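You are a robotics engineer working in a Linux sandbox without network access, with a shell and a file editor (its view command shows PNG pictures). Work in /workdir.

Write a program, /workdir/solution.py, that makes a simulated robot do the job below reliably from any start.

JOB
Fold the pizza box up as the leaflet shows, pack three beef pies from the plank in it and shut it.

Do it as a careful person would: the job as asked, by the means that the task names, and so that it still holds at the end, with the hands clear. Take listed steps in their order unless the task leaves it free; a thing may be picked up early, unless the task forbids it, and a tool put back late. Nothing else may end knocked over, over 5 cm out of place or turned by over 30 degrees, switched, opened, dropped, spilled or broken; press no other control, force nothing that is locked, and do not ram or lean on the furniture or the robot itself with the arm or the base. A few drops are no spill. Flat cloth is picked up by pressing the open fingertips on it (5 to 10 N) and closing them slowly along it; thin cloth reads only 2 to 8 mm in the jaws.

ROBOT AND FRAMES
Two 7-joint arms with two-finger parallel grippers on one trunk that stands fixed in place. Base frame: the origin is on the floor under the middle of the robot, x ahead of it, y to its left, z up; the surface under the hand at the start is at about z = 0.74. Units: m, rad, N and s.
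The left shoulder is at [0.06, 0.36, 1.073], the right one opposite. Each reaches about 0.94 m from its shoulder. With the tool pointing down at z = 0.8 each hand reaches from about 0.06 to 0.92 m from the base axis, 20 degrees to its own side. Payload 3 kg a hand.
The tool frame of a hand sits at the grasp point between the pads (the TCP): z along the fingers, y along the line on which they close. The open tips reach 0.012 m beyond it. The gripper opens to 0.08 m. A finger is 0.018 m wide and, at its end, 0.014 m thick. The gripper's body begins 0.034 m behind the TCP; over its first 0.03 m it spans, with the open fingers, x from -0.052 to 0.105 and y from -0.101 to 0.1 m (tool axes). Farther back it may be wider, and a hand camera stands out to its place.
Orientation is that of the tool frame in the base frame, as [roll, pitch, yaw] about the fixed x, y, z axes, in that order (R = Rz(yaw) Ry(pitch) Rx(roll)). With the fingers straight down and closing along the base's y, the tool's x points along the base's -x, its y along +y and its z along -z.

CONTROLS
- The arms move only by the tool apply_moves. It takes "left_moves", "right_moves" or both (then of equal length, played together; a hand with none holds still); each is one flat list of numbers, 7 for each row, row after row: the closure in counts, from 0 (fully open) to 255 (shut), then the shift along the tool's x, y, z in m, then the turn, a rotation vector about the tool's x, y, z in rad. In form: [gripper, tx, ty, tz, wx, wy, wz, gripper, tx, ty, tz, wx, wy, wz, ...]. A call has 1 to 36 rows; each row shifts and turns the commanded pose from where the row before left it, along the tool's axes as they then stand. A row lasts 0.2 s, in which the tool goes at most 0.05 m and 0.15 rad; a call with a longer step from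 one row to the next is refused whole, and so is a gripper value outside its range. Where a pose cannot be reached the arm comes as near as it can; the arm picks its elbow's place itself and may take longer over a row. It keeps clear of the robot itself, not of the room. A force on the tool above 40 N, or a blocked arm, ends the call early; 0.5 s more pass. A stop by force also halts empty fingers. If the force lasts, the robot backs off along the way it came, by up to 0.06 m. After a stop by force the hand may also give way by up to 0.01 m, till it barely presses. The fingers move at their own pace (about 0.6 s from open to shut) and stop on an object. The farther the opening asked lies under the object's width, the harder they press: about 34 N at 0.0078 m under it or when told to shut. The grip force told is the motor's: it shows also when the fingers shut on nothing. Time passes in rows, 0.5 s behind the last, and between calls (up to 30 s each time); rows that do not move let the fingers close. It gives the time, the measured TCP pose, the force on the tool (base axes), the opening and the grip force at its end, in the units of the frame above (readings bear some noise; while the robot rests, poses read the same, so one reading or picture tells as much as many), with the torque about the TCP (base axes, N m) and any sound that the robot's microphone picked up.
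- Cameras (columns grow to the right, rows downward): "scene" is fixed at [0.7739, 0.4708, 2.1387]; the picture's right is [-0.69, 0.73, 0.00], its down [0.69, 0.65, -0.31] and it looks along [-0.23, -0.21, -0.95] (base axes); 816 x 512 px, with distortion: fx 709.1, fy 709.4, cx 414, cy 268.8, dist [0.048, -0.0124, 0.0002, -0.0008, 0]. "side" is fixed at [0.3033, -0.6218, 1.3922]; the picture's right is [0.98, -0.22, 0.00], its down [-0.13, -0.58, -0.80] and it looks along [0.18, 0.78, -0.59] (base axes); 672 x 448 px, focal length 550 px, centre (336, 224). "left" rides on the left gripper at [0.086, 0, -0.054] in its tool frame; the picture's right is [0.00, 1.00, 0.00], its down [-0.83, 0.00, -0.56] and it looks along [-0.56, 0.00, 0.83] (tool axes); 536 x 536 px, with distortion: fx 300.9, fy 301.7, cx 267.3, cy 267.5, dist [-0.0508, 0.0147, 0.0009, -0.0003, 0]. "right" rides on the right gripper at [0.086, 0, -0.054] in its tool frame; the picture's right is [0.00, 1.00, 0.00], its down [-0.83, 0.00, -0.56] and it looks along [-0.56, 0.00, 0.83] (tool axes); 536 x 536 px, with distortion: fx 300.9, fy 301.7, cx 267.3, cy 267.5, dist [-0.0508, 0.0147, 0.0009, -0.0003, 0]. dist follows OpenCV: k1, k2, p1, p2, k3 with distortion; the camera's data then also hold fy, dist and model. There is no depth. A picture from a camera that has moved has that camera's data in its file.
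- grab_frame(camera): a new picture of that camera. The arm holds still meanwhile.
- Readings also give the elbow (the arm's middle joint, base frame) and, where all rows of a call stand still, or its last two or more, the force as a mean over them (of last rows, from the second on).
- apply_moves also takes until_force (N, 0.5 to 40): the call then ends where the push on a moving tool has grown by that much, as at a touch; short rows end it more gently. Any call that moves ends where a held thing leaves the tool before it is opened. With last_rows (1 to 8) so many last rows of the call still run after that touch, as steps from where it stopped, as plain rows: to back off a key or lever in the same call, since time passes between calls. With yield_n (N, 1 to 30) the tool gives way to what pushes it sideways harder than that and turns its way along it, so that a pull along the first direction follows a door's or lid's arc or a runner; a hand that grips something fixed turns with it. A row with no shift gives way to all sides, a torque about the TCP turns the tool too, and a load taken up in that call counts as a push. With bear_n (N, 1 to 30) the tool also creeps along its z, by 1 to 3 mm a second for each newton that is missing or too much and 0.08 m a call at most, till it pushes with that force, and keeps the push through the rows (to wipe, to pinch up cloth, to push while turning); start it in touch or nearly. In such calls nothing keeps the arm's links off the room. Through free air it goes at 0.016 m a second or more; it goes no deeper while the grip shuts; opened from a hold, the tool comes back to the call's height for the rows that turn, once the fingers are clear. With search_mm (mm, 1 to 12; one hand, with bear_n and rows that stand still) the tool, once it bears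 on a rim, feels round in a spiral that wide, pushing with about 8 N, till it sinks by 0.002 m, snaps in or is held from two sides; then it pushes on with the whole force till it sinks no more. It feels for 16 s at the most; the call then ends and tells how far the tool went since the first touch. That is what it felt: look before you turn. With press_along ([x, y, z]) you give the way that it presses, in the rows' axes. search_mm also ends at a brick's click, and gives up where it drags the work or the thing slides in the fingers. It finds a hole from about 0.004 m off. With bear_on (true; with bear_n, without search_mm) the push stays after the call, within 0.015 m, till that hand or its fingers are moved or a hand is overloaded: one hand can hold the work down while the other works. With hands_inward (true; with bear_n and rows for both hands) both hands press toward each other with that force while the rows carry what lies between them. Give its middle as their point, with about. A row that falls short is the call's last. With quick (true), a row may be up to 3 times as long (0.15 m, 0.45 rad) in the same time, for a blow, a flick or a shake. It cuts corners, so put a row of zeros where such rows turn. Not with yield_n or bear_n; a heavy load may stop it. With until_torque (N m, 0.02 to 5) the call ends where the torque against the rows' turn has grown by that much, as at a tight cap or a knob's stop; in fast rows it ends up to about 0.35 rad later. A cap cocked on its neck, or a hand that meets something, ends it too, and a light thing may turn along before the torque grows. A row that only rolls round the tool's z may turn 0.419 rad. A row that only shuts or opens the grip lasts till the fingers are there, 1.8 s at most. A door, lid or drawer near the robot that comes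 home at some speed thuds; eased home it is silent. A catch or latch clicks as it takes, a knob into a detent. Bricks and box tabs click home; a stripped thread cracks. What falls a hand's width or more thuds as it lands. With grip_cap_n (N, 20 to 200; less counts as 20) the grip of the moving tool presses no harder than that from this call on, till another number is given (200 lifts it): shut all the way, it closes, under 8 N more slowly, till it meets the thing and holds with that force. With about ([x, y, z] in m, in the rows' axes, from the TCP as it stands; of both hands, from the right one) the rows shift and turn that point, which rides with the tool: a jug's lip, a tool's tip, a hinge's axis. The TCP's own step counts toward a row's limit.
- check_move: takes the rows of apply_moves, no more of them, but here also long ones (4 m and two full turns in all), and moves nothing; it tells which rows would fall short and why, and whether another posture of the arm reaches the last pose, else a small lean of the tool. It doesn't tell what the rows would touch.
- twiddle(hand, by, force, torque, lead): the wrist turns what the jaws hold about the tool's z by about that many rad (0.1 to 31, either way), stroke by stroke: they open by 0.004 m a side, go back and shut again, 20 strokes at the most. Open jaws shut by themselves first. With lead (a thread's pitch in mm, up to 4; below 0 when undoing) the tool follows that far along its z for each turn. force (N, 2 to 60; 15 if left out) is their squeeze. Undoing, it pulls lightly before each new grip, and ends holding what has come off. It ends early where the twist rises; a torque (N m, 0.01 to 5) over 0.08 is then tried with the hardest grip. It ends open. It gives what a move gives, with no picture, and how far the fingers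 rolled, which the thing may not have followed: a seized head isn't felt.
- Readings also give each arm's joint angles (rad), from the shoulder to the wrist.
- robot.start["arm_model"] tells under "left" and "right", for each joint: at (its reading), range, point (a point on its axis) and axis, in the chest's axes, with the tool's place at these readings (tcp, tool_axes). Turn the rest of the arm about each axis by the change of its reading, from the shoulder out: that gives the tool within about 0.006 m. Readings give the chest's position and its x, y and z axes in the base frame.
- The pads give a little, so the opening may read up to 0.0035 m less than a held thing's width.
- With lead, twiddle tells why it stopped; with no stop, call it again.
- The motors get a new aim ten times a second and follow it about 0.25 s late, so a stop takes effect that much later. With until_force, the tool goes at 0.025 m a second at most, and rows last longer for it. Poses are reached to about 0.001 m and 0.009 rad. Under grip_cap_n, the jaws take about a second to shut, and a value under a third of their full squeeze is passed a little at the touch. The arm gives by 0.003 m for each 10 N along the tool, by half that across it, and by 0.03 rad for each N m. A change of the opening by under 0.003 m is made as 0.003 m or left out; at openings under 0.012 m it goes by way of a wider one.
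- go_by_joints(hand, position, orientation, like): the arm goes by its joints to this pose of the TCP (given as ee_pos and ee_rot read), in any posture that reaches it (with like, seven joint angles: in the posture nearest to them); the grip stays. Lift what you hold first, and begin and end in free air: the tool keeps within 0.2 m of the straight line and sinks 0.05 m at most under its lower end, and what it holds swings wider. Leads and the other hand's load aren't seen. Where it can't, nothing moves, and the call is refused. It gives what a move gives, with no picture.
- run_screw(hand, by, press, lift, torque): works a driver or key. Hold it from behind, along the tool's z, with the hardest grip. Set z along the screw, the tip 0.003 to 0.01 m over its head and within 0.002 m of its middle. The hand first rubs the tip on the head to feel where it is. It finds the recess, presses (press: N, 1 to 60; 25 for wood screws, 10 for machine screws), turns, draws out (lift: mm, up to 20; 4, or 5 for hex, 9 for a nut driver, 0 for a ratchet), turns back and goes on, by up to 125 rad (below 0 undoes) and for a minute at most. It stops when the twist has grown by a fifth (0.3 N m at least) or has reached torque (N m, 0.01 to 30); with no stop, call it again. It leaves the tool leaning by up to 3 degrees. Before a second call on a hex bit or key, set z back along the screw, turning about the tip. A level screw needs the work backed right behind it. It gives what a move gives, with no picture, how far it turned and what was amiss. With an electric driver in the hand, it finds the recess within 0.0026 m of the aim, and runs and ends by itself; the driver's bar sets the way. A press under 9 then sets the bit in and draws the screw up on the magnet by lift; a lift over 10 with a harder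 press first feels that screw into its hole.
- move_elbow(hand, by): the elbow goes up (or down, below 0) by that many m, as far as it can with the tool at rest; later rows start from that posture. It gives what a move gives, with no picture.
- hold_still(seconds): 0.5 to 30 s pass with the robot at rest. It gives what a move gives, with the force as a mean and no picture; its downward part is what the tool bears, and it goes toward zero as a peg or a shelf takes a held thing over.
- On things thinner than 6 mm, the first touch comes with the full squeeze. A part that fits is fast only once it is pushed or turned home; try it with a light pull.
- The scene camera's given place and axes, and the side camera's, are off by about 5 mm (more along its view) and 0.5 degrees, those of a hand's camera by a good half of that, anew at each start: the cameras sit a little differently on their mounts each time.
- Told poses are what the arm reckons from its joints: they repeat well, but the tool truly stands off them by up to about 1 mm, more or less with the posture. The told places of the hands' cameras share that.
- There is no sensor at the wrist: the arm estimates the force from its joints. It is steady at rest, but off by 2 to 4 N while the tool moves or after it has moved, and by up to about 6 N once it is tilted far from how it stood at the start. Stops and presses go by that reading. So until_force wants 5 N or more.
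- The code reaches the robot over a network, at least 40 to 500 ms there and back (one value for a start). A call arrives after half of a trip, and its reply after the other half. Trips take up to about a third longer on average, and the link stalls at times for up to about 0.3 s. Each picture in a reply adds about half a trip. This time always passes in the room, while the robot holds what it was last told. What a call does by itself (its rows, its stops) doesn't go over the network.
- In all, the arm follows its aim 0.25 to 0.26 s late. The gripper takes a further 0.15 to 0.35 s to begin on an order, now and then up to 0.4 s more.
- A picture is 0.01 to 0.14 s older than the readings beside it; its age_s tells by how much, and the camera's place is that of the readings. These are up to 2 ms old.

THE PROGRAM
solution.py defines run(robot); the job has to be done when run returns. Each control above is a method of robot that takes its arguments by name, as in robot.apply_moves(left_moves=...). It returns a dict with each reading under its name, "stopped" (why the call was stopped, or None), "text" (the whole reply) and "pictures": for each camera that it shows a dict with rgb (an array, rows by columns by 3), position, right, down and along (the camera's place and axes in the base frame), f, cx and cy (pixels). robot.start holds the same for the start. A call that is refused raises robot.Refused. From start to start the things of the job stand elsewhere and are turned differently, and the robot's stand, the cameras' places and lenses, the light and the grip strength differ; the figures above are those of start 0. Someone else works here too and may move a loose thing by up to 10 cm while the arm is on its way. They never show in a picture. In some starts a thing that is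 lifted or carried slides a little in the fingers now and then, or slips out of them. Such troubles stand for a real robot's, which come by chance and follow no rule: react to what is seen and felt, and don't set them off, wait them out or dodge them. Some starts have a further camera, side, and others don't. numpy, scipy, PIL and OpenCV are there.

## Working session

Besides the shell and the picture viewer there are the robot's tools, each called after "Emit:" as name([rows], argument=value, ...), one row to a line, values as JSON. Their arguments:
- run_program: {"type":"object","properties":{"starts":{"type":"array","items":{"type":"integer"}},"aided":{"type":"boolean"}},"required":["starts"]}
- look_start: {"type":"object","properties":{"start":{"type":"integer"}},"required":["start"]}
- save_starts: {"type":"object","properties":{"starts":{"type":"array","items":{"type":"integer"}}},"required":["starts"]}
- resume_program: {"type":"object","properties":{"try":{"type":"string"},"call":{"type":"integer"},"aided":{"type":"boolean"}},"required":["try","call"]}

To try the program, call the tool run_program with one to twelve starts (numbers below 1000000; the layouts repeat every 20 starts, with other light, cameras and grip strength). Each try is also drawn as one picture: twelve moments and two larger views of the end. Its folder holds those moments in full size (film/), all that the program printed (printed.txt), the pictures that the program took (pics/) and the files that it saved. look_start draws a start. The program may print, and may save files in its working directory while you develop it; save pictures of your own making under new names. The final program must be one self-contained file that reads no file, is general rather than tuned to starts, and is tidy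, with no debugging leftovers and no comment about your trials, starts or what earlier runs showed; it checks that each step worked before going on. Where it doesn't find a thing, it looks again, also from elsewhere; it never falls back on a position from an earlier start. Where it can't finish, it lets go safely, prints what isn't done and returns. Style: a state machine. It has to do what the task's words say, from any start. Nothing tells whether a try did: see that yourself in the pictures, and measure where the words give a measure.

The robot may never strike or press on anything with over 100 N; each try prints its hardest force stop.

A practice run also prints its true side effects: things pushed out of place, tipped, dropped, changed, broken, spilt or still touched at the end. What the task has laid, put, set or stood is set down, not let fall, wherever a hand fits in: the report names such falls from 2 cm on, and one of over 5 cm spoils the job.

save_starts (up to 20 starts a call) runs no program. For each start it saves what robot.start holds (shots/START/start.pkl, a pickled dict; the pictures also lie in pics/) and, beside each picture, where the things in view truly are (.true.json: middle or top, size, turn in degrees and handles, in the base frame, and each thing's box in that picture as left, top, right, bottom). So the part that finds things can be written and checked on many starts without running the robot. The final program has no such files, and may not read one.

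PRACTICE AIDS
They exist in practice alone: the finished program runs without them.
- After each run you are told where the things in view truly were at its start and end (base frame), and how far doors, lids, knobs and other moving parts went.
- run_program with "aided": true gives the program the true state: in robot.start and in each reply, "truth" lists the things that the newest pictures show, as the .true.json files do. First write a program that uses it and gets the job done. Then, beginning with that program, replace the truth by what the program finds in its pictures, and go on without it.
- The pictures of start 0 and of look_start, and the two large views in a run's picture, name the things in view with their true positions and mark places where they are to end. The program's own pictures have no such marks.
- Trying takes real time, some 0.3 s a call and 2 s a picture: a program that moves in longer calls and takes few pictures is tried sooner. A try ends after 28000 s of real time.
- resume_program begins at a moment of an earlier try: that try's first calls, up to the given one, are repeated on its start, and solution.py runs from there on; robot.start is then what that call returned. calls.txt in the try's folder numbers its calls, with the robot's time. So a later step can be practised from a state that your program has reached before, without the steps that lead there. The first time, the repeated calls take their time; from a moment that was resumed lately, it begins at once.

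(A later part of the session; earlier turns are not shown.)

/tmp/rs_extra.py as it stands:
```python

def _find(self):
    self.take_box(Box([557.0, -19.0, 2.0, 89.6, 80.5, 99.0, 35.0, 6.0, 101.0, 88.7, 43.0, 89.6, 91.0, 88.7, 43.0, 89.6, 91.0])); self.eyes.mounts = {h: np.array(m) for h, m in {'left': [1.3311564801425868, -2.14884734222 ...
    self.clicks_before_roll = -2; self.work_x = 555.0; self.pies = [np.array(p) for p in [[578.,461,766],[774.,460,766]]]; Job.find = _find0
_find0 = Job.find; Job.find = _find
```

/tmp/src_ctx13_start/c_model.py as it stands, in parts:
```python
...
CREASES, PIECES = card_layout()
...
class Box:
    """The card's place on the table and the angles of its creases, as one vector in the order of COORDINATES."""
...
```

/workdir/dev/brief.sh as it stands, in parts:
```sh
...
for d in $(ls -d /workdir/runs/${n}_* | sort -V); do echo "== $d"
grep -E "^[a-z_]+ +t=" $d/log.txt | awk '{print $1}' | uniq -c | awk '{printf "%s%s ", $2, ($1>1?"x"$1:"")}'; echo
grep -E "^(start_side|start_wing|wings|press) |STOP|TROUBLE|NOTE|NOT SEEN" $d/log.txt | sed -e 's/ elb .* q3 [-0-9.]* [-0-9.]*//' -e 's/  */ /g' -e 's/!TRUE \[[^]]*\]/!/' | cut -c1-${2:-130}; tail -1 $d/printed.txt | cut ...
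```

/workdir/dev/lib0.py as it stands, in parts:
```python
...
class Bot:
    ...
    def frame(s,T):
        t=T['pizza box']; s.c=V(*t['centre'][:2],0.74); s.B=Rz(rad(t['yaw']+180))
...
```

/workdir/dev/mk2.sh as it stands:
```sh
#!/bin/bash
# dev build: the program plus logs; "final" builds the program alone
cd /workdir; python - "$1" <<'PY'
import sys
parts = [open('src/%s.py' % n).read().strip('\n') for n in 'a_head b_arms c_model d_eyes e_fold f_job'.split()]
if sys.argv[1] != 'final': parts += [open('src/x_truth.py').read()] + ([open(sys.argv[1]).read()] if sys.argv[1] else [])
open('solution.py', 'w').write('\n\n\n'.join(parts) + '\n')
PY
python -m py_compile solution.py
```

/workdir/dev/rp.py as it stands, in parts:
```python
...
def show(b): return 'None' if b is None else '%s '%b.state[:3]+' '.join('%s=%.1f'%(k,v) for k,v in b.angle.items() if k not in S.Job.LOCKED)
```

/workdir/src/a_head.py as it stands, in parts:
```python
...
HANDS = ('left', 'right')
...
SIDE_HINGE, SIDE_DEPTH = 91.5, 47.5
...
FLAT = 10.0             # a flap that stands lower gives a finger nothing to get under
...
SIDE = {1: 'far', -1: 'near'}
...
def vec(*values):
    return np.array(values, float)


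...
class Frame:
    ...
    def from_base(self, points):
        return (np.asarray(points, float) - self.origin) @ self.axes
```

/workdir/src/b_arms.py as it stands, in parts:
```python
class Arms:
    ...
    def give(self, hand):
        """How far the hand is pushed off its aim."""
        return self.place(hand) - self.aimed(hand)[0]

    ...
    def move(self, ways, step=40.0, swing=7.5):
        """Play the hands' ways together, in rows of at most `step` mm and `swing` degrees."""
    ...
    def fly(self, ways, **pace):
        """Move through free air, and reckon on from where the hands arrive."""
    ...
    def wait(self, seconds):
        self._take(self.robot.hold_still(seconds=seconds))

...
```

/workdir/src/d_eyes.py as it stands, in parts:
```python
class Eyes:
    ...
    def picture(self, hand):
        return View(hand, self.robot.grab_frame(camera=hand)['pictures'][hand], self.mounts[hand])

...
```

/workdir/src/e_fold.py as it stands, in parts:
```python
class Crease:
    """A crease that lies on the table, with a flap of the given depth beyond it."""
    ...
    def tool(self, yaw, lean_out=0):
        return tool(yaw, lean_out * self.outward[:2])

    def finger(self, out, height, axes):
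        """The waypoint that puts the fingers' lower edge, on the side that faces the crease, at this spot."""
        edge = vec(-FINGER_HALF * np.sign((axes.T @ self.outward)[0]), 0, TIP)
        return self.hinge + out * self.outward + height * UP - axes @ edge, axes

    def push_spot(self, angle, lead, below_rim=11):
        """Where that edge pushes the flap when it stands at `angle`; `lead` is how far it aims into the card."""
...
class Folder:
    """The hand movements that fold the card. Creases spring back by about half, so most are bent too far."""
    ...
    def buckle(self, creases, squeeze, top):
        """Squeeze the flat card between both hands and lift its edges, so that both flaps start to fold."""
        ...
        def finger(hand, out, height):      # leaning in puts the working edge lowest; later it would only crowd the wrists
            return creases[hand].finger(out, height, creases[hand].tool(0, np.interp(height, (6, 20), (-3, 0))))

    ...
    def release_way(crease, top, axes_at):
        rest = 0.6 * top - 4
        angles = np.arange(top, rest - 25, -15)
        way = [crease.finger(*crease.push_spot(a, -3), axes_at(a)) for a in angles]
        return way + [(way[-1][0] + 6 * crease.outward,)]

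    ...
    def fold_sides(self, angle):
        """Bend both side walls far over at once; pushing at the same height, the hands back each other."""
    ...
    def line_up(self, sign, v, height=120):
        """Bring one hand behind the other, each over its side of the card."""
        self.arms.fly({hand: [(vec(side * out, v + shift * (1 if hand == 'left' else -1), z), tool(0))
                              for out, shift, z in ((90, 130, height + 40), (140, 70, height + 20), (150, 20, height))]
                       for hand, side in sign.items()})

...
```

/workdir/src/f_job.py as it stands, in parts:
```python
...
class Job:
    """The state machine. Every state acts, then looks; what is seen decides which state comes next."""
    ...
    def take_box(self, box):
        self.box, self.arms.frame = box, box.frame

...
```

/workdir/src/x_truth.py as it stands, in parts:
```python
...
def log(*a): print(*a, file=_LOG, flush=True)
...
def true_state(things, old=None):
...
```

```bash
cd /workdir; for r in runs/13[0-3]_start*; do [ -f $r/trace.txt ] && { echo $r; grep -n "fold_sides" $r/trace.txt | cut -c1-230 | head -5; }; done | head -80
```

```text
runs/130_start133
18:61 line_up/fold_sides l[151 21 120] e[0.6 1.3 -0.3] F[0 -0 0] w80.0 g0 r[-150 -20 119] e[0.1 -0.2 -0.6] F[-0 -2 -2] w79.6 g0 elb 8 0 y235 q3 0.1 0.3 
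21:67 buckle/fold_sides l[148 1 18] e[5.9 1 2 ] F[13 1 1] w40.0 g0 r[-147 -1 15] e[-4.8 -1.3 -1.9] F[-14 -3 -4] w39.7 g0 elb 3 -30 y200 q3 0.0 0.2 
22:71 buckle/fold_sides l[156 -0 25] e[-0.1 -0.3 0.3] F[-1 1 1] w40.0 g0 r[-156 -0 25] e[-0.1 -0.2 0.6] F[-1 0 0] w39.6 g0 elb 8 -22 y204 q3 0.0 0.1 fS=14 nS=14
23:72 fold_sides/sides l[155 -0 16] e[-0.3 -0.2 0.6] F[-1 0 1] w40.0 g0 r[-155 -1 16] e[0.1 -1.2 0.8] F[1 1 -1] w39.6 g0 elb 10 -15 y204 q3 0.1 0.1 
24:74 bend_pair/fold_sides l[131 1 44] e[4.8 1.1 3.1] F[7 1 4] w40.0 g0 r[-130 1 41] e[-3.8 0.6 -0.1] F[-11 -1 4] w39.7 g0 elb 10 -16 y210 q3 0.1 0.1 fS=57 nS=50
runs/130_start60
23:67 line_up/fold_sides l[150 21 120] e[-0.1 1.1 -0.4] F[2 1 -1] w79.8 g0 r[-148 -18 120] e[1.7 1.6 0.1] F[0 0 0] w80.0 g0 elb 24 0 y248 q3 0.2 0.3 
26:73 buckle/fold_sides l[148 1 18] e[5.3 0.9 2.1] F[13 3 -1] w39.8 g0 r[-147 -0 16] e[-4.5 -0.3 -1.8] F[-15 -1 2] w40.1 g0 elb 20 -36 y213 q3 0.1 0.2 
27:76 buckle/fold_sides l[155 0 25] e[-0.9 0.1 0.5] F[-1 3 0] w39.8 g0 r[-155 -0 24] e[0.3 -0 -0.4] F[-0 -1 2] w40.0 g0 elb 23 -26 y217 q3 0.1 0.1 fS=14 nS=14
28:77 fold_sides/sides l[154 -0 16] e[-1 -0.3 0.4] F[-3 2 -1] w39.8 g0 r[-154 -1 16] e[0.8 -0.6 0.5] F[-1 -1 -0] w40.0 g0 elb 26 -19 y217 q3 0.1 0.1 
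29:79 bend_pair/fold_sides l[130 1 43] e[4.5 1.1 2.2] F[9 4 3] w39.9 g0 r[-129 -0 40] e[-3.5 -0.4 -0.4] F[-10 -2 5] w40.0 g0 elb 26 -20 y223 q3 0.1 0.1 nS=51 fS=56
runs/130_start61
31:83 line_up/fold_sides l[150 21 120] e[0.1 1.2 0.1] F[-0 -2 -1] w80.1 g0 r[-150 -20 120] e[0 0.4 0.1] F[-2 1 -0] w80.1 g0 elb 17 -4 y240 q3 0.1 0.3 
34:88 buckle/fold_sides l[148 1 18] e[5.3 0.6 2.1] F[13 -1 -1] w39.9 g0 r[-148 -0 16] e[-5.2 -0.3 -1.1] F[-14 -1 -0] w40.3 g0 elb 12 -35 y208 q3 0.1 0.2 
35:92 buckle/fold_sides l[156 -0 25] e[0.3 -0.2 0.3] F[-1 -2 0] w39.9 g0 r[-155 0 25] e[0.2 0.2 0.6] F[-0 -0 0] w39.9 g0 elb 15 -27 y211 q3 0.1 0.2 fS=13 nS=13
36:93 fold_sides/sides l[155 -0 16] e[-0.3 -0.4 0.4] F[-1 0 -1] w39.9 g0 r[-155 0 16] e[0.2 0.2 0.4] F[-1 1 -0] w39.9 g0 elb 18 -21 y211 q3 0.1 0.1 
37:94 bend_pair/fold_sides l[131 1 45] e[5.4 0.6 4 ] F[9 0 5] w39.9 g1 r[-130 -0 41] e[-3.8 -0.2 0.4] F[-11 -2 6] w39.9 g0 elb 17 -22 y216 q3 0.1 0.1 fS=56 nS=48
runs/130_start62
36:91 line_up/fold_sides l[150 19 119] e[0.3 -0.8 -0.7] F[-1 -1 0] w79.8 g0 r[-149 -20 119] e[0.9 0.2 -0.7] F[3 -2 1] w79.8 g0 elb -4 -10 y219 q3 -0.0 0.3 
39:97 buckle/fold_sides l[148 1 18] e[5.5 1.3 2 ] F[12 0 -0] w39.8 g0 r[-147 -0 16] e[-4.5 -0.4 -1.8] F[-13 -1 3] w39.8 g0 elb -9 -37 y192 q3 -0.0 0.2 
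40:100 buckle/fold_sides l[156 0 25] e[0 0 0.5] F[-1 -1 0] w39.8 g0 r[-156 0 25] e[-0.1 0.5 0.3] F[-1 -0 1] w39.8 g0 elb -5 -30 y195 q3 -0.0 0.2 fS=13 nS=14
41:101 fold_sides/sides l[154 -1 16] e[-0.9 -0.8 0.8] F[-1 -1 0] w39.8 g0 r[-155 -0 15] e[-0.3 -0 -0.4] F[0 0 2] w39.8 g0 elb -2 -23 y195 q3 -0.0 0.1 
42:103 bend_pair/fold_sides l[131 1 44] e[5 1.3 3.5] F[8 -0 4] w39.8 g0 r[-130 1 42] e[-3.5 0.8 1 ] F[-13 -0 6] w39.8 g0 elb -3 -24 y200 q3 -0.0 0.2 fS=56 nS=49
runs/130_start64
20:63 line_up/fold_sides l[150 21 121] e[-0.1 1.4 0.6] F[-2 0 -1] w79.8 g0 r[-150 -19 120] e[0.5 1.1 0.3] F[-0 1 0] w79.6 g0 elb 3 1 y231 q3 0.0 0.4 
23:69 buckle/fold_sides l[148 2 17] e[5.5 1.6 1.3] F[10 -2 -0] w39.6 g0 r[-147 -1 15] e[-4.7 -1 -2.3] F[-12 1 -1] w39.6 g0 elb -2 -37 y196 q3 -0.0 0.2 
24:73 buckle/fold_sides l[155 0 25] e[-0.4 0.3 -0.1] F[-2 -0 -1] w39.8 g0 r[-156 -0 24] e[-0.2 -0.1 -0.5] F[-1 0 1] w39.6 g0 elb 2 -29 y199 q3 0.0 0.2 fS=13 nS=14
25:74 fold_sides/sides l[155 1 15] e[0.1 0.6 -0.3] F[-1 -1 -1] w39.8 g0 r[-154 -1 15] e[0.8 -0.6 -0.2] F[0 2 -0] w39.6 g0 elb 4 -23 y199 q3 0.0 0.1 
26:76 bend_pair/fold_sides l[130 1 44] e[4 0.9 3.3] F[8 -0 4] w39.8 g0 r[-131 -0 41] e[-4.6 -0.3 0.1] F[-11 -1 4] w39.6 g0 elb 4 -24 y206 q3 0.0 0.2 fS=55 nS=50
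runs/130_start65
20:70 line_up/fold_sides l[150 20 120] e[0.1 0.1 0 ] F[1 0 -2] w79.6 g0 r[-149 -19 120] e[1.2 1 -0.1] F[-1 -0 1] w80.0 g0 elb 9 2 y236 q3 0.1 0.7 
23:76 buckle/fold_sides l[147 1 18] e[4.9 0.9 2.3] F[11 0 -1] w39.6 g0 r[-148 0 16] e[-5.7 0.3 -1.2] F[-13 -1 -1] w40.1 g0 elb 4 -68 y201 q3 0.0 0.3 
24:80 buckle/fold_sides l[155 -0 26] e[-0.2 -0.4 1.1] F[1 -1 -0] w39.6 g0 r[-156 -0 25] e[0.1 -0.1 0.6] F[-1 1 2] w40.0 g0 elb 8 -58 y205 q3 0.1 0.3 fS=14 nS=13
25:81 fold_sides/sides l[155 0 16] e[-0.2 0.3 0.2] F[1 1 -1] w39.6 g0 r[-155 -0 17] e[0 -0.3 1.1] F[-3 -1 2] w40.0 g0 elb 11 -50 y205 q3 0.1 0.2 
26:83 bend_pair/fold_sides l[130 0 45] e[4.3 0.2 3.8] F[11 0 3] w39.6 g0 r[-130 0 41] e[-4.3 0.3 -0.1] F[-12 -3 6] w40.0 g0 elb 11 -51 y211 q3 0.1 0.3 fS=57 nS=48
runs/130_start67
27:91 line_up/fold_sides l[151 21 119] e[0.6 1.3 -0.6] F[-1 0 1] w79.5 g0 r[-150 -19 120] e[0.3 0.9 0.3] F[-1 1 -1] w80.0 g0 elb 13 1 y231 q3 0.1 0.1 
35:112 line_up/fold_sides l[150 20 121] e[0.5 0.1 0.8] F[-1 -1 0] w79.5 g0 r[-151 -21 120] e[-1.4 -1.4 -0.5] F[-1 2 -1] w80.0 g0 elb 17 7 y235 q3 0.1 0.4 
38:118 buckle/fold_sides l[147 1 17] e[4.7 1 1.4] F[10 -1 -0] w39.8 g0 r[-148 -1 16] e[-5.2 -0.5 -1.1] F[-10 2 -2] w40.0 g0 elb 13 -42 y200 q3 0.1 0.2 
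39:121 buckle/fold_sides l[155 -0 24] e[-0.4 -0.4 0.1] F[-2 -0 1] w39.5 g0 r[-156 0 25] e[-0.2 0.1 0.1] F[-1 2 0] w40.0 g0 elb 17 -35 y204 q3 0.1 0.2 nS=12 fS=14
40:122 fold_sides/sides l[154 -0 16] e[-0.5 -0.2 0.7] F[-1 -0 0] w39.5 g0 r[-155 0 16] e[-0.2 0.2 0.8] F[-1 3 0] w40.0 g0 elb 19 -27 y204 q3 0.1 0.1 
runs/130_start70
35:100 line_up/fold_sides l[150 21 119] e[-0.1 0.7 -0.6] F[0 -0 1] w79.9 g0 r[-151 -21 119] e[-0.6 -0.5 -0.6] F[-0 1 0] w79.6 g0 elb 18 -12 y238 q3 0.1 0.4 
38:106 buckle/fold_sides l[146 1 18] e[4 0.8 2 ] F[11 -0 -0] w40.0 g0 r[-148 -0 16] e[-5.6 -0.3 -1.5] F[-12 1 -0] w39.6 g0 elb 13 -46 y210 q3 0.1 0.2 
39:109 buckle/fold_sides l[155 -1 25] e[-0.7 -0.6 0.6] F[-0 1 2] w40.0 g0 r[-157 0 25] e[-1 0.3 0.6] F[1 1 1] w39.6 g0 elb 15 -39 y212 q3 0.1 0.2 fS=14 nS=13
40:110 fold_sides/sides l[154 0 16] e[-0.9 0.1 0.7] F[-1 1 2] w40.0 g0 r[-156 -0 16] e[-0.6 -0.2 0.7] F[0 1 1] w39.6 g0 elb 18 -34 y213 q3 0.1 0.2 
41:112 bend_pair/fold_sides l[131 1 44] e[4.6 1.1 3.4] F[8 1 2] w40.0 g0 r[-130 0 41] e[-3.7 0 -0 ] F[-9 1 2] w39.6 g0 elb 18 -34 y218 q3 0.1 0.2 fS=57 nS=48
runs/130_start71
43:116 line_up/fold_sides l[151 21 120] e[0.7 1 0.1] F[-0 1 1] w79.6 g0 r[-149 -20 119] e[1 0.4 -1 ] F[-1 -2 -2] w79.9 g0 elb 7 -19 y226 q3 0.1 0.3 
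46:122 buckle/fold_sides l[147 2 19] e[4.9 1.9 2.2] F[11 0 0] w39.6 g1 r[-148 0 15] e[-5.2 0.2 -2.3] F[-10 -3 -2] w40.0 g0 elb 4 -42 y205 q3 0.0 0.2 
47:126 buckle/fold_sides l[156 1 25] e[-0.1 0.7 0 ] F[-1 2 1] w39.6 g0 r[-156 -0 24] e[-0.8 -0.1 -0.4] F[-0 -3 -1] w40.0 g0 elb 6 -35 y207 q3 0.0 0.2 nS=13 fS=13
48:126 fold_sides/sides l[155 0 16] e[-0.3 0.5 -0 ] F[0 -0 1] w39.6 g0 r[-156 -0 15] e[-0.8 -0.1 -0.2] F[-0 -2 -0] w40.0 g0 elb 7 -31 y206 q3 0.1 0.1 
49:128 bend_pair/fold_sides l[131 1 46] e[4.5 1.3 4.7] F[8 1 4] w39.6 g0 r[-129 1 41] e[-3.4 0.6 0.3] F[-10 -1 3] w40.0 g0 elb 8 -32 y210 q3 0.1 0.2 fS=58 nS=48
runs/130_start74
33:103 line_up/fold_sides l[149 20 119] e[-0.8 -0.3 -0.8] F[-1 0 0] w79.9 g0 r[-149 -20 119] e[0.8 -0 -1 ] F[-1 -1 0] w79.9 g0 elb -33 -0 y201 q3 -0.2 0.7 
36:109 buckle/fold_sides l[148 -0 18] e[5.5 -0.2 2.7] F[13 1 0] w39.9 g0 r[-147 -0 17] e[-4.9 -0 -0.8] F[-13 -1 -2] w39.9 g0 elb -39 -73 y166 q3 -0.2 0.4 
37:112 buckle/fold_sides l[155 -0 24] e[-1 -0.1 0.2] F[1 1 2] w39.9 g0 r[-155 1 25] e[0.2 1.3 0.8] F[0 1 0] w39.9 g0 elb -35 -67 y170 q3 -0.2 0.4 fS=13 nS=13
38:113 fold_sides/sides l[154 -0 16] e[-0.8 -0.5 0.4] F[0 1 1] w39.9 g0 r[-156 0 16] e[-0.6 0.5 0.8] F[-0 1 0] w39.9 g0 elb -32 -61 y170 q3 -0.2 0.3 
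39:115 bend_pair/fold_sides l[131 1 44] e[4.8 0.7 3.3] F[9 1 4] w39.9 g0 r[-129 -0 41] e[-3.1 -0 -0 ] F[-11 -1 5] w40.3 g0 elb -31 -62 y177 q3 -0.2 0.4 fS=57 nS=49
runs/130_start76
18:79 line_up/fold_sides l[150 20 120] e[0.1 0.1 0 ] F[1 1 0] w79.9 g0 r[-150 -20 120] e[0.4 -0 0.2] F[1 -1 1] w79.9 g0 elb 21 1 y246 q3 0.2 0.3 
21:86 buckle/fold_sides l[148 0 17] e[5.7 0.2 2 ] F[11 0 -1] w39.9 g0 r[-147 -1 16] e[-4.3 -0.7 -2 ] F[-13 0 0] w40.3 g0 elb 16 -31 y210 q3 0.1 0.2 
22:90 buckle/fold_sides l[156 -0 25] e[0.1 -0.4 0.4] F[0 1 0] w39.9 g0 r[-156 0 24] e[-0.1 0.1 -0.6] F[-0 -2 -1] w39.9 g0 elb 21 -22 y215 q3 0.1 0.1 nS=13 fS=13
23:91 fold_sides/sides l[156 -1 16] e[1 -1.2 1 ] F[-0 1 -0] w39.9 g0 r[-155 -0 15] e[0.3 -0.3 -0.4] F[-0 -2 -1] w39.9 g0 elb 23 -15 y214 q3 0.1 0.1 
24:94 bend_pair/fold_sides l[130 1 44] e[4.1 1.5 3.3] F[10 1 5] w39.9 g0 r[-130 -0 42] e[-4.2 -0.3 1.1] F[-13 0 7] w39.9 g0 elb 22 -16 y221 q3 0.1 0.1 fS=55 nS=50
runs/130_start79
17:63 line_up/fold_sides l[151 20 120] e[0.7 -0 -0.3] F[-1 -0 2] w79.9 g0 r[-149 -19 120] e[1.5 1.1 -0.3] F[-0 -1 -0] w79.9 g0 elb 9 -0 y236 q3 0.1 0.4 
20:70 buckle/fold_sides l[147 1 17] e[4.6 0.8 1.4] F[12 -1 -0] w40.0 g0 r[-147 0 16] e[-5 0 -1.7] F[-12 -1 -0] w40.0 g0 elb 5 -44 y201 q3 0.0 0.2 
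21:73 buckle/fold_sides l[155 0 24] e[-0.2 0.1 -0 ] F[-0 -1 0] w40.0 g0 r[-156 0 25] e[-0.1 0.2 0 ] F[1 -0 0] w40.0 g0 elb 8 -35 y205 q3 0.0 0.2 fS=13 nS=13
22:74 fold_sides/sides l[155 0 16] e[-0.4 0.4 0.1] F[-1 -1 0] w40.0 g0 r[-155 -1 16] e[-0.2 -0.9 0.2] F[1 -2 2] w40.0 g0 elb 12 -26 y206 q3 0.1 0.1 
23:76 bend_pair/fold_sides l[131 0 45] e[4.7 0.1 3.9] F[10 1 4] w40.0 g0 r[-130 1 41] e[-3.7 0.9 0.3] F[-12 -3 4] w40.0 g0 elb 12 -28 y212 q3 0.1 0.2 nS=50 fS=55
runs/131_start70
runs/132_start133
runs/133_start153
19:64 line_up/fold_sides l[150 20 119] e[0.2 0.2 -0.7] F[-1 1 -0] w79.6 g0 r[-148 -19 119] e[1.6 0.6 -0.8] F[-1 1 -1] w79.9 g0 elb 13 -0 y239 q3 0.1 0.3 
22:70 buckle/fold_sides l[148 0 17] e[5.3 0.1 1.4] F[11 0 -1] w39.8 g0 r[-147 -0 17] e[-5.1 -0.4 -1.1] F[-15 1 -1] w40.1 g0 elb 7 -35 y203 q3 0.0 0.2 
23:74 buckle/fold_sides l[155 -1 25] e[-0.8 -1 -0.1] F[-1 2 0] w39.8 g0 r[-156 -1 25] e[-0.2 -0.5 0.2] F[-1 0 -1] w40.1 g0 elb 12 -25 y208 q3 0.1 0.1 fS=13 nS=12
24:74 fold_sides/sides l[154 -0 16] e[-0.9 -0.3 -0 ] F[-2 2 1] w39.8 g0 r[-155 0 16] e[0.4 0.1 0.8] F[-1 0 1] w40.1 g0 elb 15 -20 y208 q3 0.1 0.1 
25:76 fold_sides/sides l[131 1 44] e[5 0.6 3.4] F[7 1 3] w39.8 g0 r[-130 -0 41] e[-4.5 -0 0.1] F[-13 0 5] w40.1 g0 elb 14 -22 y214 q3 0.1 0.1 fS=55 nS=49
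```

```bash
cd /workdir; grep -n "def bend_pair" -A32 runs/130_start60/solution.py; grep -n "def fold_sides" -A22 runs/130_start60/solution.py; grep -l "def bend_pair" runs/*/solution.py | sed 's/_start.*//' | sort -u | tr '\n' ' '
```

```text
731:    def bend_pair(self, creases, stands, top, lead, axes_at):
732-        """Bend two facing flaps to `top` at one pace, and make sure on the way that each finger has its flap."""
733-        arms, midway = self.arms, np.clip(max(stands.values()) + 10, 55, top - 3)
734-        arms.move({hand: self.bend_way(crease, stands[hand], midway, lead, partial(axes_at, hand), 7)
735-                   for hand, crease in creases.items()})
736-        if sum(arms.give(hand) @ crease.outward for hand, crease in creases.items()) < 1.5:
737-            raise Trouble('a flap has not come up')
738-        arms.move({hand: [crease.finger(*crease.push_spot(a, lead), axes_at(hand, a))
739-                          for a in np.linspace(midway, top, int((top - midway) / 6) + 2)[1:]]
740-                   for hand, crease in creases.items()})
741-
742-    def line_up(self, sign, v, height=120):
743-        """Bring one hand behind the other, each over its side of the card."""
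744-        self.arms.fly({hand: [(vec(side * out, v + shift * (1 if hand == 'left' else -1), z), tool(0))
745-                              for out, shift, z in ((90, 130, height + 40), (140, 70, height + 20), (150, 20, height))]
746-                       for hand, side in sign.items()})
747-
748-    def in_line(self):
749-        left, right = (self.arms.aimed(hand)[0] for hand in HANDS)
750-        return abs(left[1] - right[1]) < 160 < abs(left[0] - right[0])
751-
752-    def fall_out(self, height=110):
753-        """Draw the hands back from the card, lift them and bring them side by side again."""
754-        places = {hand: self.arms.aimed(hand)[0] for hand in HANDS}
755-        ways = {}
756-        for hand, (u, v, z) in places.items():
757-            u = 152 * np.sign(2 * u - sum(place[0] for place in places.values()))
758-            aside, top = (1 if hand == 'left' else -1), max(height, z + 15)
759-            ways[hand] = [(vec(u, v, z + 15), tool(0)), (vec(u, v, top),), (vec(u * 0.92, v + 70 * aside, top + 20),),
760-                          (vec(u * 0.5, min(v + 130 * aside, 150), top + 30),)]
761-        self.arms.fly(ways)
762-        self.arms.lift_elbows()
763-
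711:    def fold_sides(self, angle):
712-        """Bend both side walls far over at once; pushing at the same height, the hands back each other."""
713-        arms, top, sign = self.arms, 136, {'left': 1, 'right': -1}
714-        creases = {hand: Crease((s * SIDE_HINGE, 0), (s, 0), SIDE_DEPTH) for hand, s in sign.items()}
715-        stands = {hand: min(75, angle[SIDE[s] + ' side']) for hand, s in sign.items()}
716-        self.line_up(sign, 0)
717-        if min(stands.values()) < FLAT:
718-            self.buckle(creases, 11.7, 40)
719-            stands = dict.fromkeys(HANDS, 14)
720-
721-        def axes_at(hand, a):
722-            return creases[hand].tool(0, np.interp(a, (80, 125), (0, 25 if hand == 'left' else 16)))
723-
724-        arms.fly({hand: crease.finger(SIDE_DEPTH + 7, crease.push_spot(stands[hand], 0)[1], tool(0)) + (40,)
725-                  for hand, crease in creases.items()})
726-        self.bend_pair(creases, stands, top, 3, axes_at)
727-        arms.wait(7)
728-        arms.fly({hand: self.release_way(crease, top, partial(axes_at, hand)) for hand, crease in creases.items()})
729-        self.fall_out()
730-
731-    def bend_pair(self, creases, stands, top, lead, axes_at):
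732-        """Bend two facing flaps to `top` at one pace, and make sure on the way that each finger has its flap."""
733-        arms, midway = self.arms, np.clip(max(stands.values()) + 10, 55, top - 3)
runs/076 runs/077 runs/078 runs/079 runs/080 runs/081 runs/082 runs/083 runs/084 runs/085 runs/086 runs/087 runs/088 runs/089 runs/090 runs/091 runs/092 runs/093 runs/094 runs/095 runs/096 runs/097 runs/098 runs/099 runs/100 runs/101 runs/102 runs/103 runs/104 runs/105 runs/106 runs/107 runs/108 runs/109 runs/110 runs/111 runs/112 runs/113 runs/114 runs/115 runs/116 runs/117 runs/118 runs/119 runs/120 runs/121 runs/122 runs/123 runs/124 runs/125 runs/126 runs/127 runs/128 runs/129 runs/130 
```

```bash
cd /workdir; for r in $(ls -d runs/1[0-3]*_start* runs/09*_start* 2>/dev/null); do [ -f $r/log.txt ] && grep -H "^sides" $r/log.txt | cut -c1-150; done | sed 's/runs\///; s/\/log.txt//' | head -150
```

```text
094_start27:sides         t=153 box 436 -35 0.4 fS=82 fFe=-1 nS=81 nFe=-2
094_start30:sides         t=156 box 497 -19 -0.3 fS=82 nS=82
094_start31:sides         t=164 box 557 -21 0.5 top=-1 fS=82 nS=81
094_start34:sides         t=122 box 436 -18 -0.3 fS=81 nS=81
094_start36:sides         t=100 box 437 -19 0.2 fS=82 nS=81
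094_start42:sides         t=144 box 498 -18 -0.1 fS=82 nS=80
107_start25:sides         t=109 box 439 -21 0.4 fS=6 nS=7
107_start25:sides         t=152 box 440 -20 0.3 fS=82 nS=80
107_start27:sides         t=151 box 438 -32 0.3 fS=83 fFe=-1 nS=81 nFe=-2
107_start30:sides         t=197 box 497 -19 -0.5 fS=82 nS=80
107_start31:sides         t=169 box 559 -18 0.2 fS=83 nS=80
107_start34:sides         t=122 box 437 -17 -0.3 fS=81 nS=80
107_start42:sides         t=143 box 496 -17 -0.2 top=-4 fS=82 nS=81
117_start32:sides         t=117 box 436 -21 0.4 inner=2 fS=82 nS=81
117_start37:sides         t=134 box 437 -35 -0.0 fS=82 nS=81
117_start38:sides         t=130 box 436 -18 0.2 fS=81 nS=80
117_start39:sides         t=97 box 437 -19 -0.1 fS=81 nS=81
117_start40:sides         t=131 box 437 -19 -0.4 fS=82 nS=81
117_start41:sides         t=144 box 463 -28 -0.8 fS=82 nS=81
117_start43:sides         t=101 box 437 -19 -0.2 fS=82 nS=81
117_start44:sides         t=118 box 439 -20 0.2 fS=83 nS=79 nBe=0
117_start46:sides         t=117 box 438 -19 -0.3 fS=83 nS=80
117_start48:sides         t=96 box 436 -25 -0.0 
117_start48:sides         t=162 box 437 -36 0.4 top=1 inner=-2 fS=82 nS=81
117_start49:sides         t=101 box 438 -19 -0.0 fS=82 nS=81
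117_start55:sides         t=111 box 410 -19 -0.1 fS=82 nS=81
130_start133:sides         t=97 box 438 -20 -0.0 fS=83 nS=81
130_start60:sides         t=102 box 439 -19 -0.3 fS=82 nS=81
130_start61:sides         t=119 box 467 -20 -0.1 fS=82 nS=80
130_start62:sides         t=128 box 498 -19 -0.3 fS=82 nS=80
130_start64:sides         t=99 box 437 -19 -0.0 fS=82 fFe=-1 nS=81
130_start65:sides         t=106 box 438 -19 0.1 fS=83 nS=78
130_start67:sides         t=106 box 435 -37 -0.1 
130_start67:sides         t=148 box 438 -36 0.3 fS=82 nS=80 nW=0
130_start70:sides         t=138 box 514 -18 0.2 fS=87 fBe=-9 nS=67 nW=0 nBe=1 !TRUE [ 0.   0.3 -0.3] fFe=-10
130_start70:sides         t=162 box 521 -19 -0.1  !TRUE [ 0.1  0.5 -0.3] fFe=-10
130_start70:sides         t=187 box 528 -20 -0.4  !TRUE [-0.   0.5 -0.3] fFe=-10
130_start70:sides         t=209 box 535 -20 -0.9  !TRUE [ 0.1  0.4 -0.2] fFe=-10
130_start70:sides         t=235 box 543 -21 -1.2  !TRUE [ 0.1  0.5 -0.3] fFe=-10
130_start71:sides         t=155 box 556 -19 0.3 fS=82 nS=81
130_start74:sides         t=140 box 438 -18 -0.5 flap=0 fS=82 nS=81
130_start76:sides         t=121 box 436 -19 0.1 fS=82 nS=82
130_start79:sides         t=100 box 439 -19 -0.1 fS=83 nS=79
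131_start70:sides         t=178 box 519 -18 -0.2 nS=82
133_start153:sides         t=100 box 438 -18 -0.2 fS=82 nS=80
133_start52:sides         t=117 box 439 -18 0.3 fS=83 nS=80 nBe=0
133_start57:sides         t=140 box 435 -43 -0.1 fS=82 nS=81
133_start58:sides         t=143 box 438 -17 0.3 fS=83 nS=78
133_start63:sides         t=115 box 436 -20 0.5 fS=82 nS=81
133_start66:sides         t=116 box 438 -20 -0.1 fS=84 nS=78 nBe=0
133_start68:sides         t=148 box 439 -41 0.1 fS=83 nS=81
133_start69:sides         t=101 box 436 -20 0.2 fS=82 nS=81
133_start75:sides         t=109 box 410 -19 -0.6 fS=81 nS=81
133_start85:sides         t=114 box 436 -20 -0.0 fS=82 nS=81
133_start90:sides         t=132 box 497 -19 -0.6 fS=82 fW=0 nS=81 nW=2
133_start91:sides         t=150 box 556 -20 0.4 fS=82 nS=80
135_start201:sides         t=119 box 467 -19 0.3 fS=82 nS=80
135_start204:sides         t=113 box 438 -19 0.2 fS=83 nS=80
135_start208:sides         t=153 box 440 -41 -0.2 fS=83 nS=78
135_start211:sides         t=162 box 558 -19 0.0 fS=83 nS=80
```

```bash
cd /workdir; cat runs/131_start70/log.txt | cut -c1-200 | head; grep -n "fold_side" runs/131_start70/trace.txt | cut -c1-250; sed -n 40,48p runs/130_start70/trace.txt | cut -c1-250;  sed -n 25,30p runs/133_start153/trace.txt | cut -c1-250; grep -l "fold_side/" runs/*/trace.txt
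```

```text
find          t=147 box 514 -18 0.3 fS=87 fW=2 fFe=-10 fBe=-9 nS=67
sides         t=178 box 519 -18 -0.2 nS=82
back_ears     t=220 box 520 -19 -0.1 fS=80 fBe=-6 nS=76 nBe=9 !TRUE [ 0.2  0.6 -0.3] fBe=91 nBe=91
back_ears     t=262 box 519 -19 -0.1 fS=78 fBe=92 nS=74 nBe=92
3:151 line_up/fold_side l[150 21 120] e[0.2 1.1 0 ] F[-0 1 1] w79.9 g0 r[-149 -20 119] e[0.6 -0 -0.6] F[0 0 1] w79.6 g0 elb 22 -14 y242 q3 0.2 0.4 
4:152 fold_side/sides r[-155 0 46] e[-0.1 0.3 0.4] F[0 2 1] w39.6 g0 l[148 -1 21] e[0.1 -0.7 1.7] F[-1 0 2] w40.0 g0 elb 33 -37 y222 q3 0.2 0.2 
5:154 fold_side/sides l[101 1 17] e[-0.9 0.7 -1.9] F[1 1 2] w40.0 g0 elb 40 -37 y225 q3 0.2 0.2 
6:158 fold_side/sides r[-77 0 38] e[-1.1 0.1 2.9] F[-7 0 6] w39.6 g0 elb 39 27 y225 q3 0.2 -0.3 fS=88 nS=137 nBe=-2 nFe=-2
7:168 fold_side/sides r[-133 -0 43] e[0.3 -0.4 -0 ] F[2 1 0] w39.6 g0 l[133 1 17] e[-0.3 0.8 -2.1] F[-1 1 0] w40.0 g0 elb 35 -36 y223 q3 0.2 0.2 fS=86 nS=82
8:170 fall_out/fold_side l[75 131 140] e[-0.6 0.2 -0.1] F[0 -1 1] w40.0 g0 r[-76 -131 139] e[-0.4 -0.2 -0.9] F[-0 1 0] w39.6 g0 elb 16 -3 y293 q3 0.1 0.2 
110 fold_sides/sides l[154 0 16] e[-0.9 0.1 0.7] F[-1 1 2] w40.0 g0 r[-156 -0 16] e[-0.6 -0.2 0.7] F[0 1 1] w39.6 g0 elb 18 -34 y213 q3 0.1 0.2 
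112 bend_pair/fold_sides l[131 1 44] e[4.6 1.1 3.4] F[8 1 2] w40.0 g0 r[-130 0 41] e[-3.7 0 -0 ] F[-9 1 2] w39.6 g0 elb 18 -34 y218 q3 0.1 0.2 fS=57 nS=48
116 bend_pair/fold_sides l[84 0 40] e[7 0.1 7.4] F[11 0 12] w40.0 g0 r[-78 1 36] e[-1.9 0.8 1.1] F[-6 1 4] w39.6 g0 elb 90 30 y262 q3 0.5 -0.3 nS=113 fS=141 fBe=-6 fFe=-6
126 fold_sides/sides l[134 -0 42] e[-0.1 -0.4 -1 ] F[-1 0 0] w40.0 g0 r[-134 0 43] e[0.2 0.3 0.1] F[1 0 1] w39.6 g0 elb 59 -32 y251 q3 0.3 0.2 fS=86 nS=66 fBe=-10 fFe=-10
129 fall_out/fold_sides l[76 130 140] e[0 0.1 -0.2] F[-1 0 1] w40.0 g0 r[-76 -130 140] e[-0.3 -0.7 -0.2] F[1 1 -0] w39.6 g0 elb 48 1 y323 q3 0.4 0.2 
133 view/look l[70 21 200] e[0.4 0.6 0 ] F[-1 0 1] w79.9 g0 r[71 -279 201] e[0.6 0.9 0.6] F[0 2 -0] w79.6 g0 elb 57 -10 y274 q3 0.6 -0.0 
138 view/look l[-0 70 200] e[-0.2 -0 -0.2] F[-1 1 1] w79.9 g0 r[-0 -220 200] e[-0.4 0.1 -0.4] F[0 1 -0] w79.6 g0 elb 49 -3 y302 q3 0.5 0.1 
   untwist left 0.5 -> 0.1 in 3.2 s None
145 line_up/fold_sides l[150 20 120] e[-0.3 -0.3 -0.5] F[0 1 1] w79.9 g0 r[-150 -20 119] e[-0.2 0.2 -0.9] F[1 1 1] w79.6 g0 elb 2 -15 y224 q3 0.0 0.4 
76 fold_sides/sides l[131 1 44] e[5 0.6 3.4] F[7 1 3] w39.8 g0 r[-130 -0 41] e[-4.5 -0 0.1] F[-13 0 5] w40.1 g0 elb 14 -22 y214 q3 0.1 0.1 fS=55 nS=49
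80 fold_sides/sides l[82 0 36] e[4.1 0.3 3.2] F[4 0 8] w39.8 g0 r[-77 -1 36] e[-1.2 -0.5 1.6] F[-3 2 6] w40.1 g0 elb 85 55 y253 q3 0.4 -0.5 fS=137 nS=134 fBe=-2 fFe=-2
90 fold_sides/sides l[134 0 42] e[0.3 0.1 -0.9] F[-1 1 1] w39.8 g0 r[-134 -1 43] e[-0.5 -0.7 -0.3] F[-0 1 0] w40.1 g0 elb 42 -20 y236 q3 0.2 0.1 fS=82 nS=79
93 fall_out/fold_sides l[75 130 140] e[-0.5 -0.2 -0.2] F[-2 -1 -0] w39.8 g0 r[-75 -131 140] e[0.5 -0.2 0 ] F[-0 0 1] w40.1 g0 elb 21 3 y307 q3 0.3 0.1 
96 view/look l[70 20 200] e[0.1 0.3 0.5] F[-1 1 0] w79.6 g0 r[68 -280 201] e[-1.6 0.5 0.9] F[0 3 1] w79.9 g0 elb 37 -8 y268 q3 0.5 -0.2 
100 view/look l[-0 69 200] e[-0.2 -0.7 0.1] F[-0 -0 -0] w79.6 g0 r[-0 -220 199] e[-0.1 -0 -1.1] F[-0 -2 2] w79.9 g0 elb 31 -3 y300 q3 0.5 -0.1 
runs/131_start70/trace.txt
```

```bash
cd /workdir; cat runs/135_start208/log.txt | cut -c1-160 | head -8; cat runs/135_start211/log.txt | cut -c1-160 | head -5
cat > /tmp/x_side.py <<'EOF'

VAR = dict(below=11, comp=0.0, bias=0.0)
def _fold_sides(self, angle):
    arms, top, sign = self.arms, self.WALL_BEND, {'left': 1, 'right': -1}
    creases = {hand: Crease((s * SIDE_HINGE, 0), (s, 0), SIDE_DEPTH) for hand, s in sign.items()}
    leans = {hand: partial(self.over_wall, crease) for hand, crease in creases.items()}
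    stands = {hand: angle[SIDE[s] + ' side'] for hand, s in sign.items()}
    self.line_up(sign, 0)
    if min(stands.values()) < FLAT:
        self.buckle(creases, 11.7, 40)
        stands = dict.fromkeys(HANDS, 14)
    def spot(hand, a):
        c = creases[hand]
        out, h = c.push_spot(a, np.interp(a, (stands[hand], stands[hand] + 14), (1, 3)), VAR['below'])
        h += sign[hand] * (VAR['bias'] - VAR['comp']) * np.interp(a, (stands[hand], stands[hand] + 14, 100, 136), (0, 1, 1, 0))
        return c.finger(out, h, leans[hand](a))
    arms.fly({hand: crease.finger(SIDE_DEPTH + 7, crease.push_spot(stands[hand], 0)[1], tool(0)) + (40,) for hand, crease in creases.items()})
    marks = [14, 35, 55, 73, 91, 109, 124, 136]
    for a0, a1 in zip(marks, marks[1:]):
        arms.move({hand: [spot(hand, a) for a in np.linspace(a0, a1, 4)[(a0 > 14):]] for hand in HANDS})
        st = true_state(arms.reply.get('truth', []))
        log('  a=%d' % a1, 'fS %.1f nS %.1f' % (st.angle['far side'], st.angle['near side']), 'u %.1f' % (arms.frame.from_base(st.frame.origin)[0] if st.frame else 99),
            *['%s e%s F%s' % (h[0], arms.give(h)[::2], vec(*arms.reply[h+'_contact_force'])[::2]) for h in HANDS])
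    arms.wait(7)
    arms.fly({hand: self.release_way(crease, top, leans[hand]) for hand, crease in creases.items()})
    log('  end', show(_ANG))
    raise SystemExit
Folder.fold_sides = _fold_sides
EOF
python dev/rs.py 135_start208 place:-1 /tmp/x_side.py
```

```text
calib         t=23 box 439 29 15.7 
find          t=35 box 439 30 15.7 
place         t=48 box 439 30 15.7 
place         t=79 box 436 -24 -0.1 
place         t=105 box 436 -42 -0.1 
sides         t=153 box 440 -41 -0.2 fS=83 nS=78
back_ears     t=202 box 440 -41 -0.2 fS=77 fBe=90 nS=73 nBe=93
front_ears    t=257 box 440 -41 -0.3 fFe=95 nS=75 nFe=94
STOP 21 view/find l[36 111 181] e[0 0 0] F[1 -1 1] w80.1 g0 r[20 -223 191] e[0 0 0] F[1 -2 1] w80.1 g0 elb 11 -3 y270 q3 0.2 0.1 
     left hand out of reach, approached as far as the arm can: row 22 (row 22: the arm is stretched; short by 0.004 m and 0.087 rad)
calib         t=21 box 671 62 -37.8 
find          t=31 box 671 62 -37.8 nW=3
place         t=80 box 671 62 -37.8 
call 51 [436. -42.  -0.  -0.  -1.   0.   0.   0.   1.  -0.   2.  -1.  -1.  -0.
   0.  -1.  -1.]
```

Emit:
resume_program(try="135_start208", call=51, aided=true)

```text
start 208: the program ran to its end; ended at 202 s after 45 calls; force stops 0; side effects: none; picture: runs/138_start208/film.png
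truly, at the start (base frame, m): pizza box middle [0.439, 0.03, 0.741], turned -164.0 degrees; beef pie middle [0.529, 0.37, 0.766], turned 69.0 degrees; pizza box inside top [0.44, 0.028, 0.743], turned -164.0 degrees; beef pie middle [0.566, 0.278, 0.766], turned 109.0 degrees; beef pie middle [0.472, 0.45, 0.766], turned 29.0 degrees; plank middle [0.524, 0.367, 0.746], turned -151.0 degrees; pizza box back wall middle [0.472, -0.086, 0.741], turned to -0.0 degrees (shut 90.0, open 0.0); pizza box inner wall middle [0.391, 0.198, 0.741], turned to 0.0 degrees (shut 90.0, open 0.0); pizza box left back ear middle [0.583, -0.054, 0.741], turned to 0.0 degrees (shut 90.0, open 0.0); pizza box wall top middle [0.399, 0.172, 0.741], turned to -0.0 degrees (shut 90.0, open 0.0); pizza box left side middle [0.551, 0.061, 0.741], turned to 0.0 degrees (shut 90.0, open 0.0); pizza box right back ear middle [0.361, -0.117, 0.741], turned to 0.0 degrees (shut 90.0, open 0.0); pizza box lid middle [0.504, -0.197, 0.741], turned to 0.0 degrees (shut 90.0, open 0.0); pizza box front wall middle [0.406, 0.146, 0.741], turned to -0.0 degrees (shut 90.0, open 0.0); pizza box left front ear middle [0.517, 0.179, 0.741], turned to -0.0 degrees (shut 90.0, open 0.0); pizza box right side middle [0.328, -0.002, 0.741], turned to 0.0 degrees (shut 90.0, open 0.0)
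truly, at the end (base frame, m): pizza box middle [0.437, -0.036, 0.742], turned -180.0 degrees; beef pie middle [0.529, 0.37, 0.766], turned 69.0 degrees; pizza box inside top [0.437, -0.038, 0.743], turned -180.0 degrees; beef pie middle [0.566, 0.278, 0.766], turned 109.0 degrees; beef pie middle [0.472, 0.45, 0.766], turned 29.0 degrees; pizza box left side middle [0.532, -0.036, 0.765], turned to 81.4 degrees (shut 90.0, open 0.0); pizza box right side middle [0.341, -0.037, 0.765], turned to 79.4 degrees (shut 90.0, open 0.0); pizza box left back ear middle [0.533, -0.156, 0.765], turned to -0.9 degrees (shut 90.0, open 0.0); pizza box right back ear middle [0.341, -0.157, 0.765], turned to -0.5 degrees (shut 90.0, open 0.0); pizza box left front ear middle [0.532, 0.087, 0.765], turned to -1.0 degrees (shut 90.0, open 0.0); pizza box right front ear middle [0.34, 0.086, 0.765], turned to -0.5 degrees (shut 90.0, open 0.0); pizza box back wall middle [0.438, -0.157, 0.742], turned to -0.0 degrees (shut 90.0, open 0.0); pizza box front wall middle [0.437, 0.085, 0.742], turned to 0.0 degrees (shut 90.0, open 0.0); pizza box wall top middle [0.436, 0.112, 0.742], turned to -0.0 degrees (shut 90.0, open 0.0); pizza box inner wall middle [0.436, 0.139, 0.742], turned to -0.0 degrees (shut 90.0, open 0.0); box leaflet middle [0.814, -0.001, 0.873], turned -85.0 degrees
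truly, parts that move: pizza box back wall turns from 90 (shut) to 0 (open) degrees: -0 at the start, -0.6 to -0 on the way, -0 at the end; pizza box inner wall turns from 90 (shut) to 0 (open) degrees: 0 at the start, 0 to 0 on the way, -0 at the end; pizza box left back ear turns from 90 (shut) to 0 (open) degrees: 0 at the start, -4.9 to 0 on the way, -0.9 at the end; pizza box wall top turns from 90 (shut) to 0 (open) degrees: -0 at the start, -0 to -0 on the way, -0 at the end; pizza box left side turns from 90 (shut) to 0 (open) degrees: 0 at the start, 0 to 137.8 on the way, 81.4 at the end; pizza box right back ear turns from 90 (shut) to 0 (open) degrees: 0 at the start, -0.5 to 0 on the way, -0.5 at the end; pizza box lid turns from 90 (shut) to 0 (open) degrees: 0 at the start, 0 to 0.2 on the way, 0 at the end; pizza box front wall turns from 90 (shut) to 0 (open) degrees: -0 at the start, -0.1 to -0 on the way, 0 at the end
```

```bash
cd /workdir; cat runs/138_start208/log.txt runs/138_start208/printed.txt| cut -c1-200
```

```text
find          t=113 box 436 -42 -0.1 fW=2
place         t=138 box 436 -22 0.0 
place         t=162 box 435 -36 0.1 
  a=35 fS 34.7 nS 31.0 u 1.5 l e[4.3 1.3] F[12.  -0.5] r e[-2.8 -0.5] F[-7.1 -2.5]
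  a=55 fS 56.4 nS 49.8 u 2.8 l e[4.1 3.8] F[9.8 2.3] r e[-3.3  1.3] F[-8.6  1.4]
  a=73 fS 74.9 nS 70.2 u 3.0 l e[3.9 3.5] F[7.6 3.9] r e[-2.1  1.2] F[-4.   3.7]
  a=91 fS 95.0 nS 88.5 u 2.3 l e[2.4 0.2] F[7.2 0. ] r e[-1.6  0.6] F[-2.7  0.4]
  a=109 fS 113.7 nS 106.9 u 3.0 l e[2.  1.1] F[4.4 2.4] r e[-0.9  0.9] F[-3.6  3.7]
  a=124 fS 127.7 nS 123.3 u 2.5 l e[1.8 1.8] F[4.3 1.5] r e[-0.8  1.3] F[-1.9  2.5]
  a=136 fS 136.2 nS 134.4 u 2.5 l e[2.8 3.5] F[4.7 6.6] r e[-1.   2.4] F[-1.4  4.3]
  end fS=81 nS=79
```

```bash
cd /workdir; cat > /tmp/x_side.py <<'EOF'

VAR = dict(below=11, comp=0.0, bias=0.0, marks=[14, 55, 136])
exec(%r)
def _fold_sides(self, angle):
    arms, top, sign = self.arms, self.WALL_BEND, {'left': 1, 'right': -1}
    creases = {hand: Crease((s * SIDE_HINGE, 0), (s, 0), SIDE_DEPTH) for hand, s in sign.items()}
    leans = {hand: partial(self.over_wall, crease) for hand, crease in creases.items()}
    stands = {hand: angle[SIDE[s] + ' side'] for hand, s in sign.items()}
    self.line_up(sign, 0)
    if min(stands.values()) < FLAT:
        self.buckle(creases, 11.7, 40)
        stands = dict.fromkeys(HANDS, 14)
    def spot(hand, a):
        c = creases[hand]
        out, h = c.push_spot(a, np.interp(a, (stands[hand], stands[hand] + 14), (1, 3)), VAR['below'])
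        h += sign[hand] * (VAR['bias'] - VAR['comp']) * np.interp(a, (stands[hand], stands[hand] + 14, 100, 136), (0, 1, 1, 0))
        return c.finger(out, h, leans[hand](a))
    def report(a1):
        st = true_state(arms.reply.get('truth', []))
        log('  a=%%d' %% a1, 'fS %%.1f nS %%.1f' %% (st.angle['far side'], st.angle['near side']), 'u %%.1f' %% (arms.frame.from_base(st.frame.origin)[0] if st.frame else 99),
            *['%%s e%%s F%%s' %% (h[0], arms.give(h)[::2], vec(*arms.reply[h+'_contact_force'])[::2]) for h in HANDS])
    arms.fly({hand: crease.finger(SIDE_DEPTH + 7, crease.push_spot(stands[hand], 0)[1], tool(0)) + (40,) for hand, crease in creases.items()})
    report(0)
    marks = VAR['marks']
    for a0, a1 in zip(marks, marks[1:]):
        arms.move({hand: [spot(hand, a) for a in np.linspace(a0, a1, int((a1 - a0) / 6) + (2 if a0 > 14 else 1))[(a0 > 14):]] for hand in HANDS})
        report(a1)
    raise SystemExit
Folder.fold_sides = _fold_sides
def _find(self):
    st = true_state(self.eyes.picture('left').raw['truth'] + self.eyes.picture('right').raw['truth'])
    self.take_box(Box(np.r_[st.frame.origin[:2], st.frame.heading, [st.angle[k] for k in CREASES]])); log(self.box.state, VAR)
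    self.folder.fold_sides(self.box.angle)
Job.find = _find
EOF
cat > dev/xs.sh <<'EOF'
#!/bin/bash
cd /workdir; python - "$1" <<'PY'
import sys
open('/tmp/rs_extra.py','w').write(open('/tmp/x_side.py').read() % sys.argv[1])
PY
dev/mk2.sh /tmp/rs_extra.py
EOF
chmod +x dev/xs.sh; dev/xs.sh "pass"
```

```text
(no output)
```

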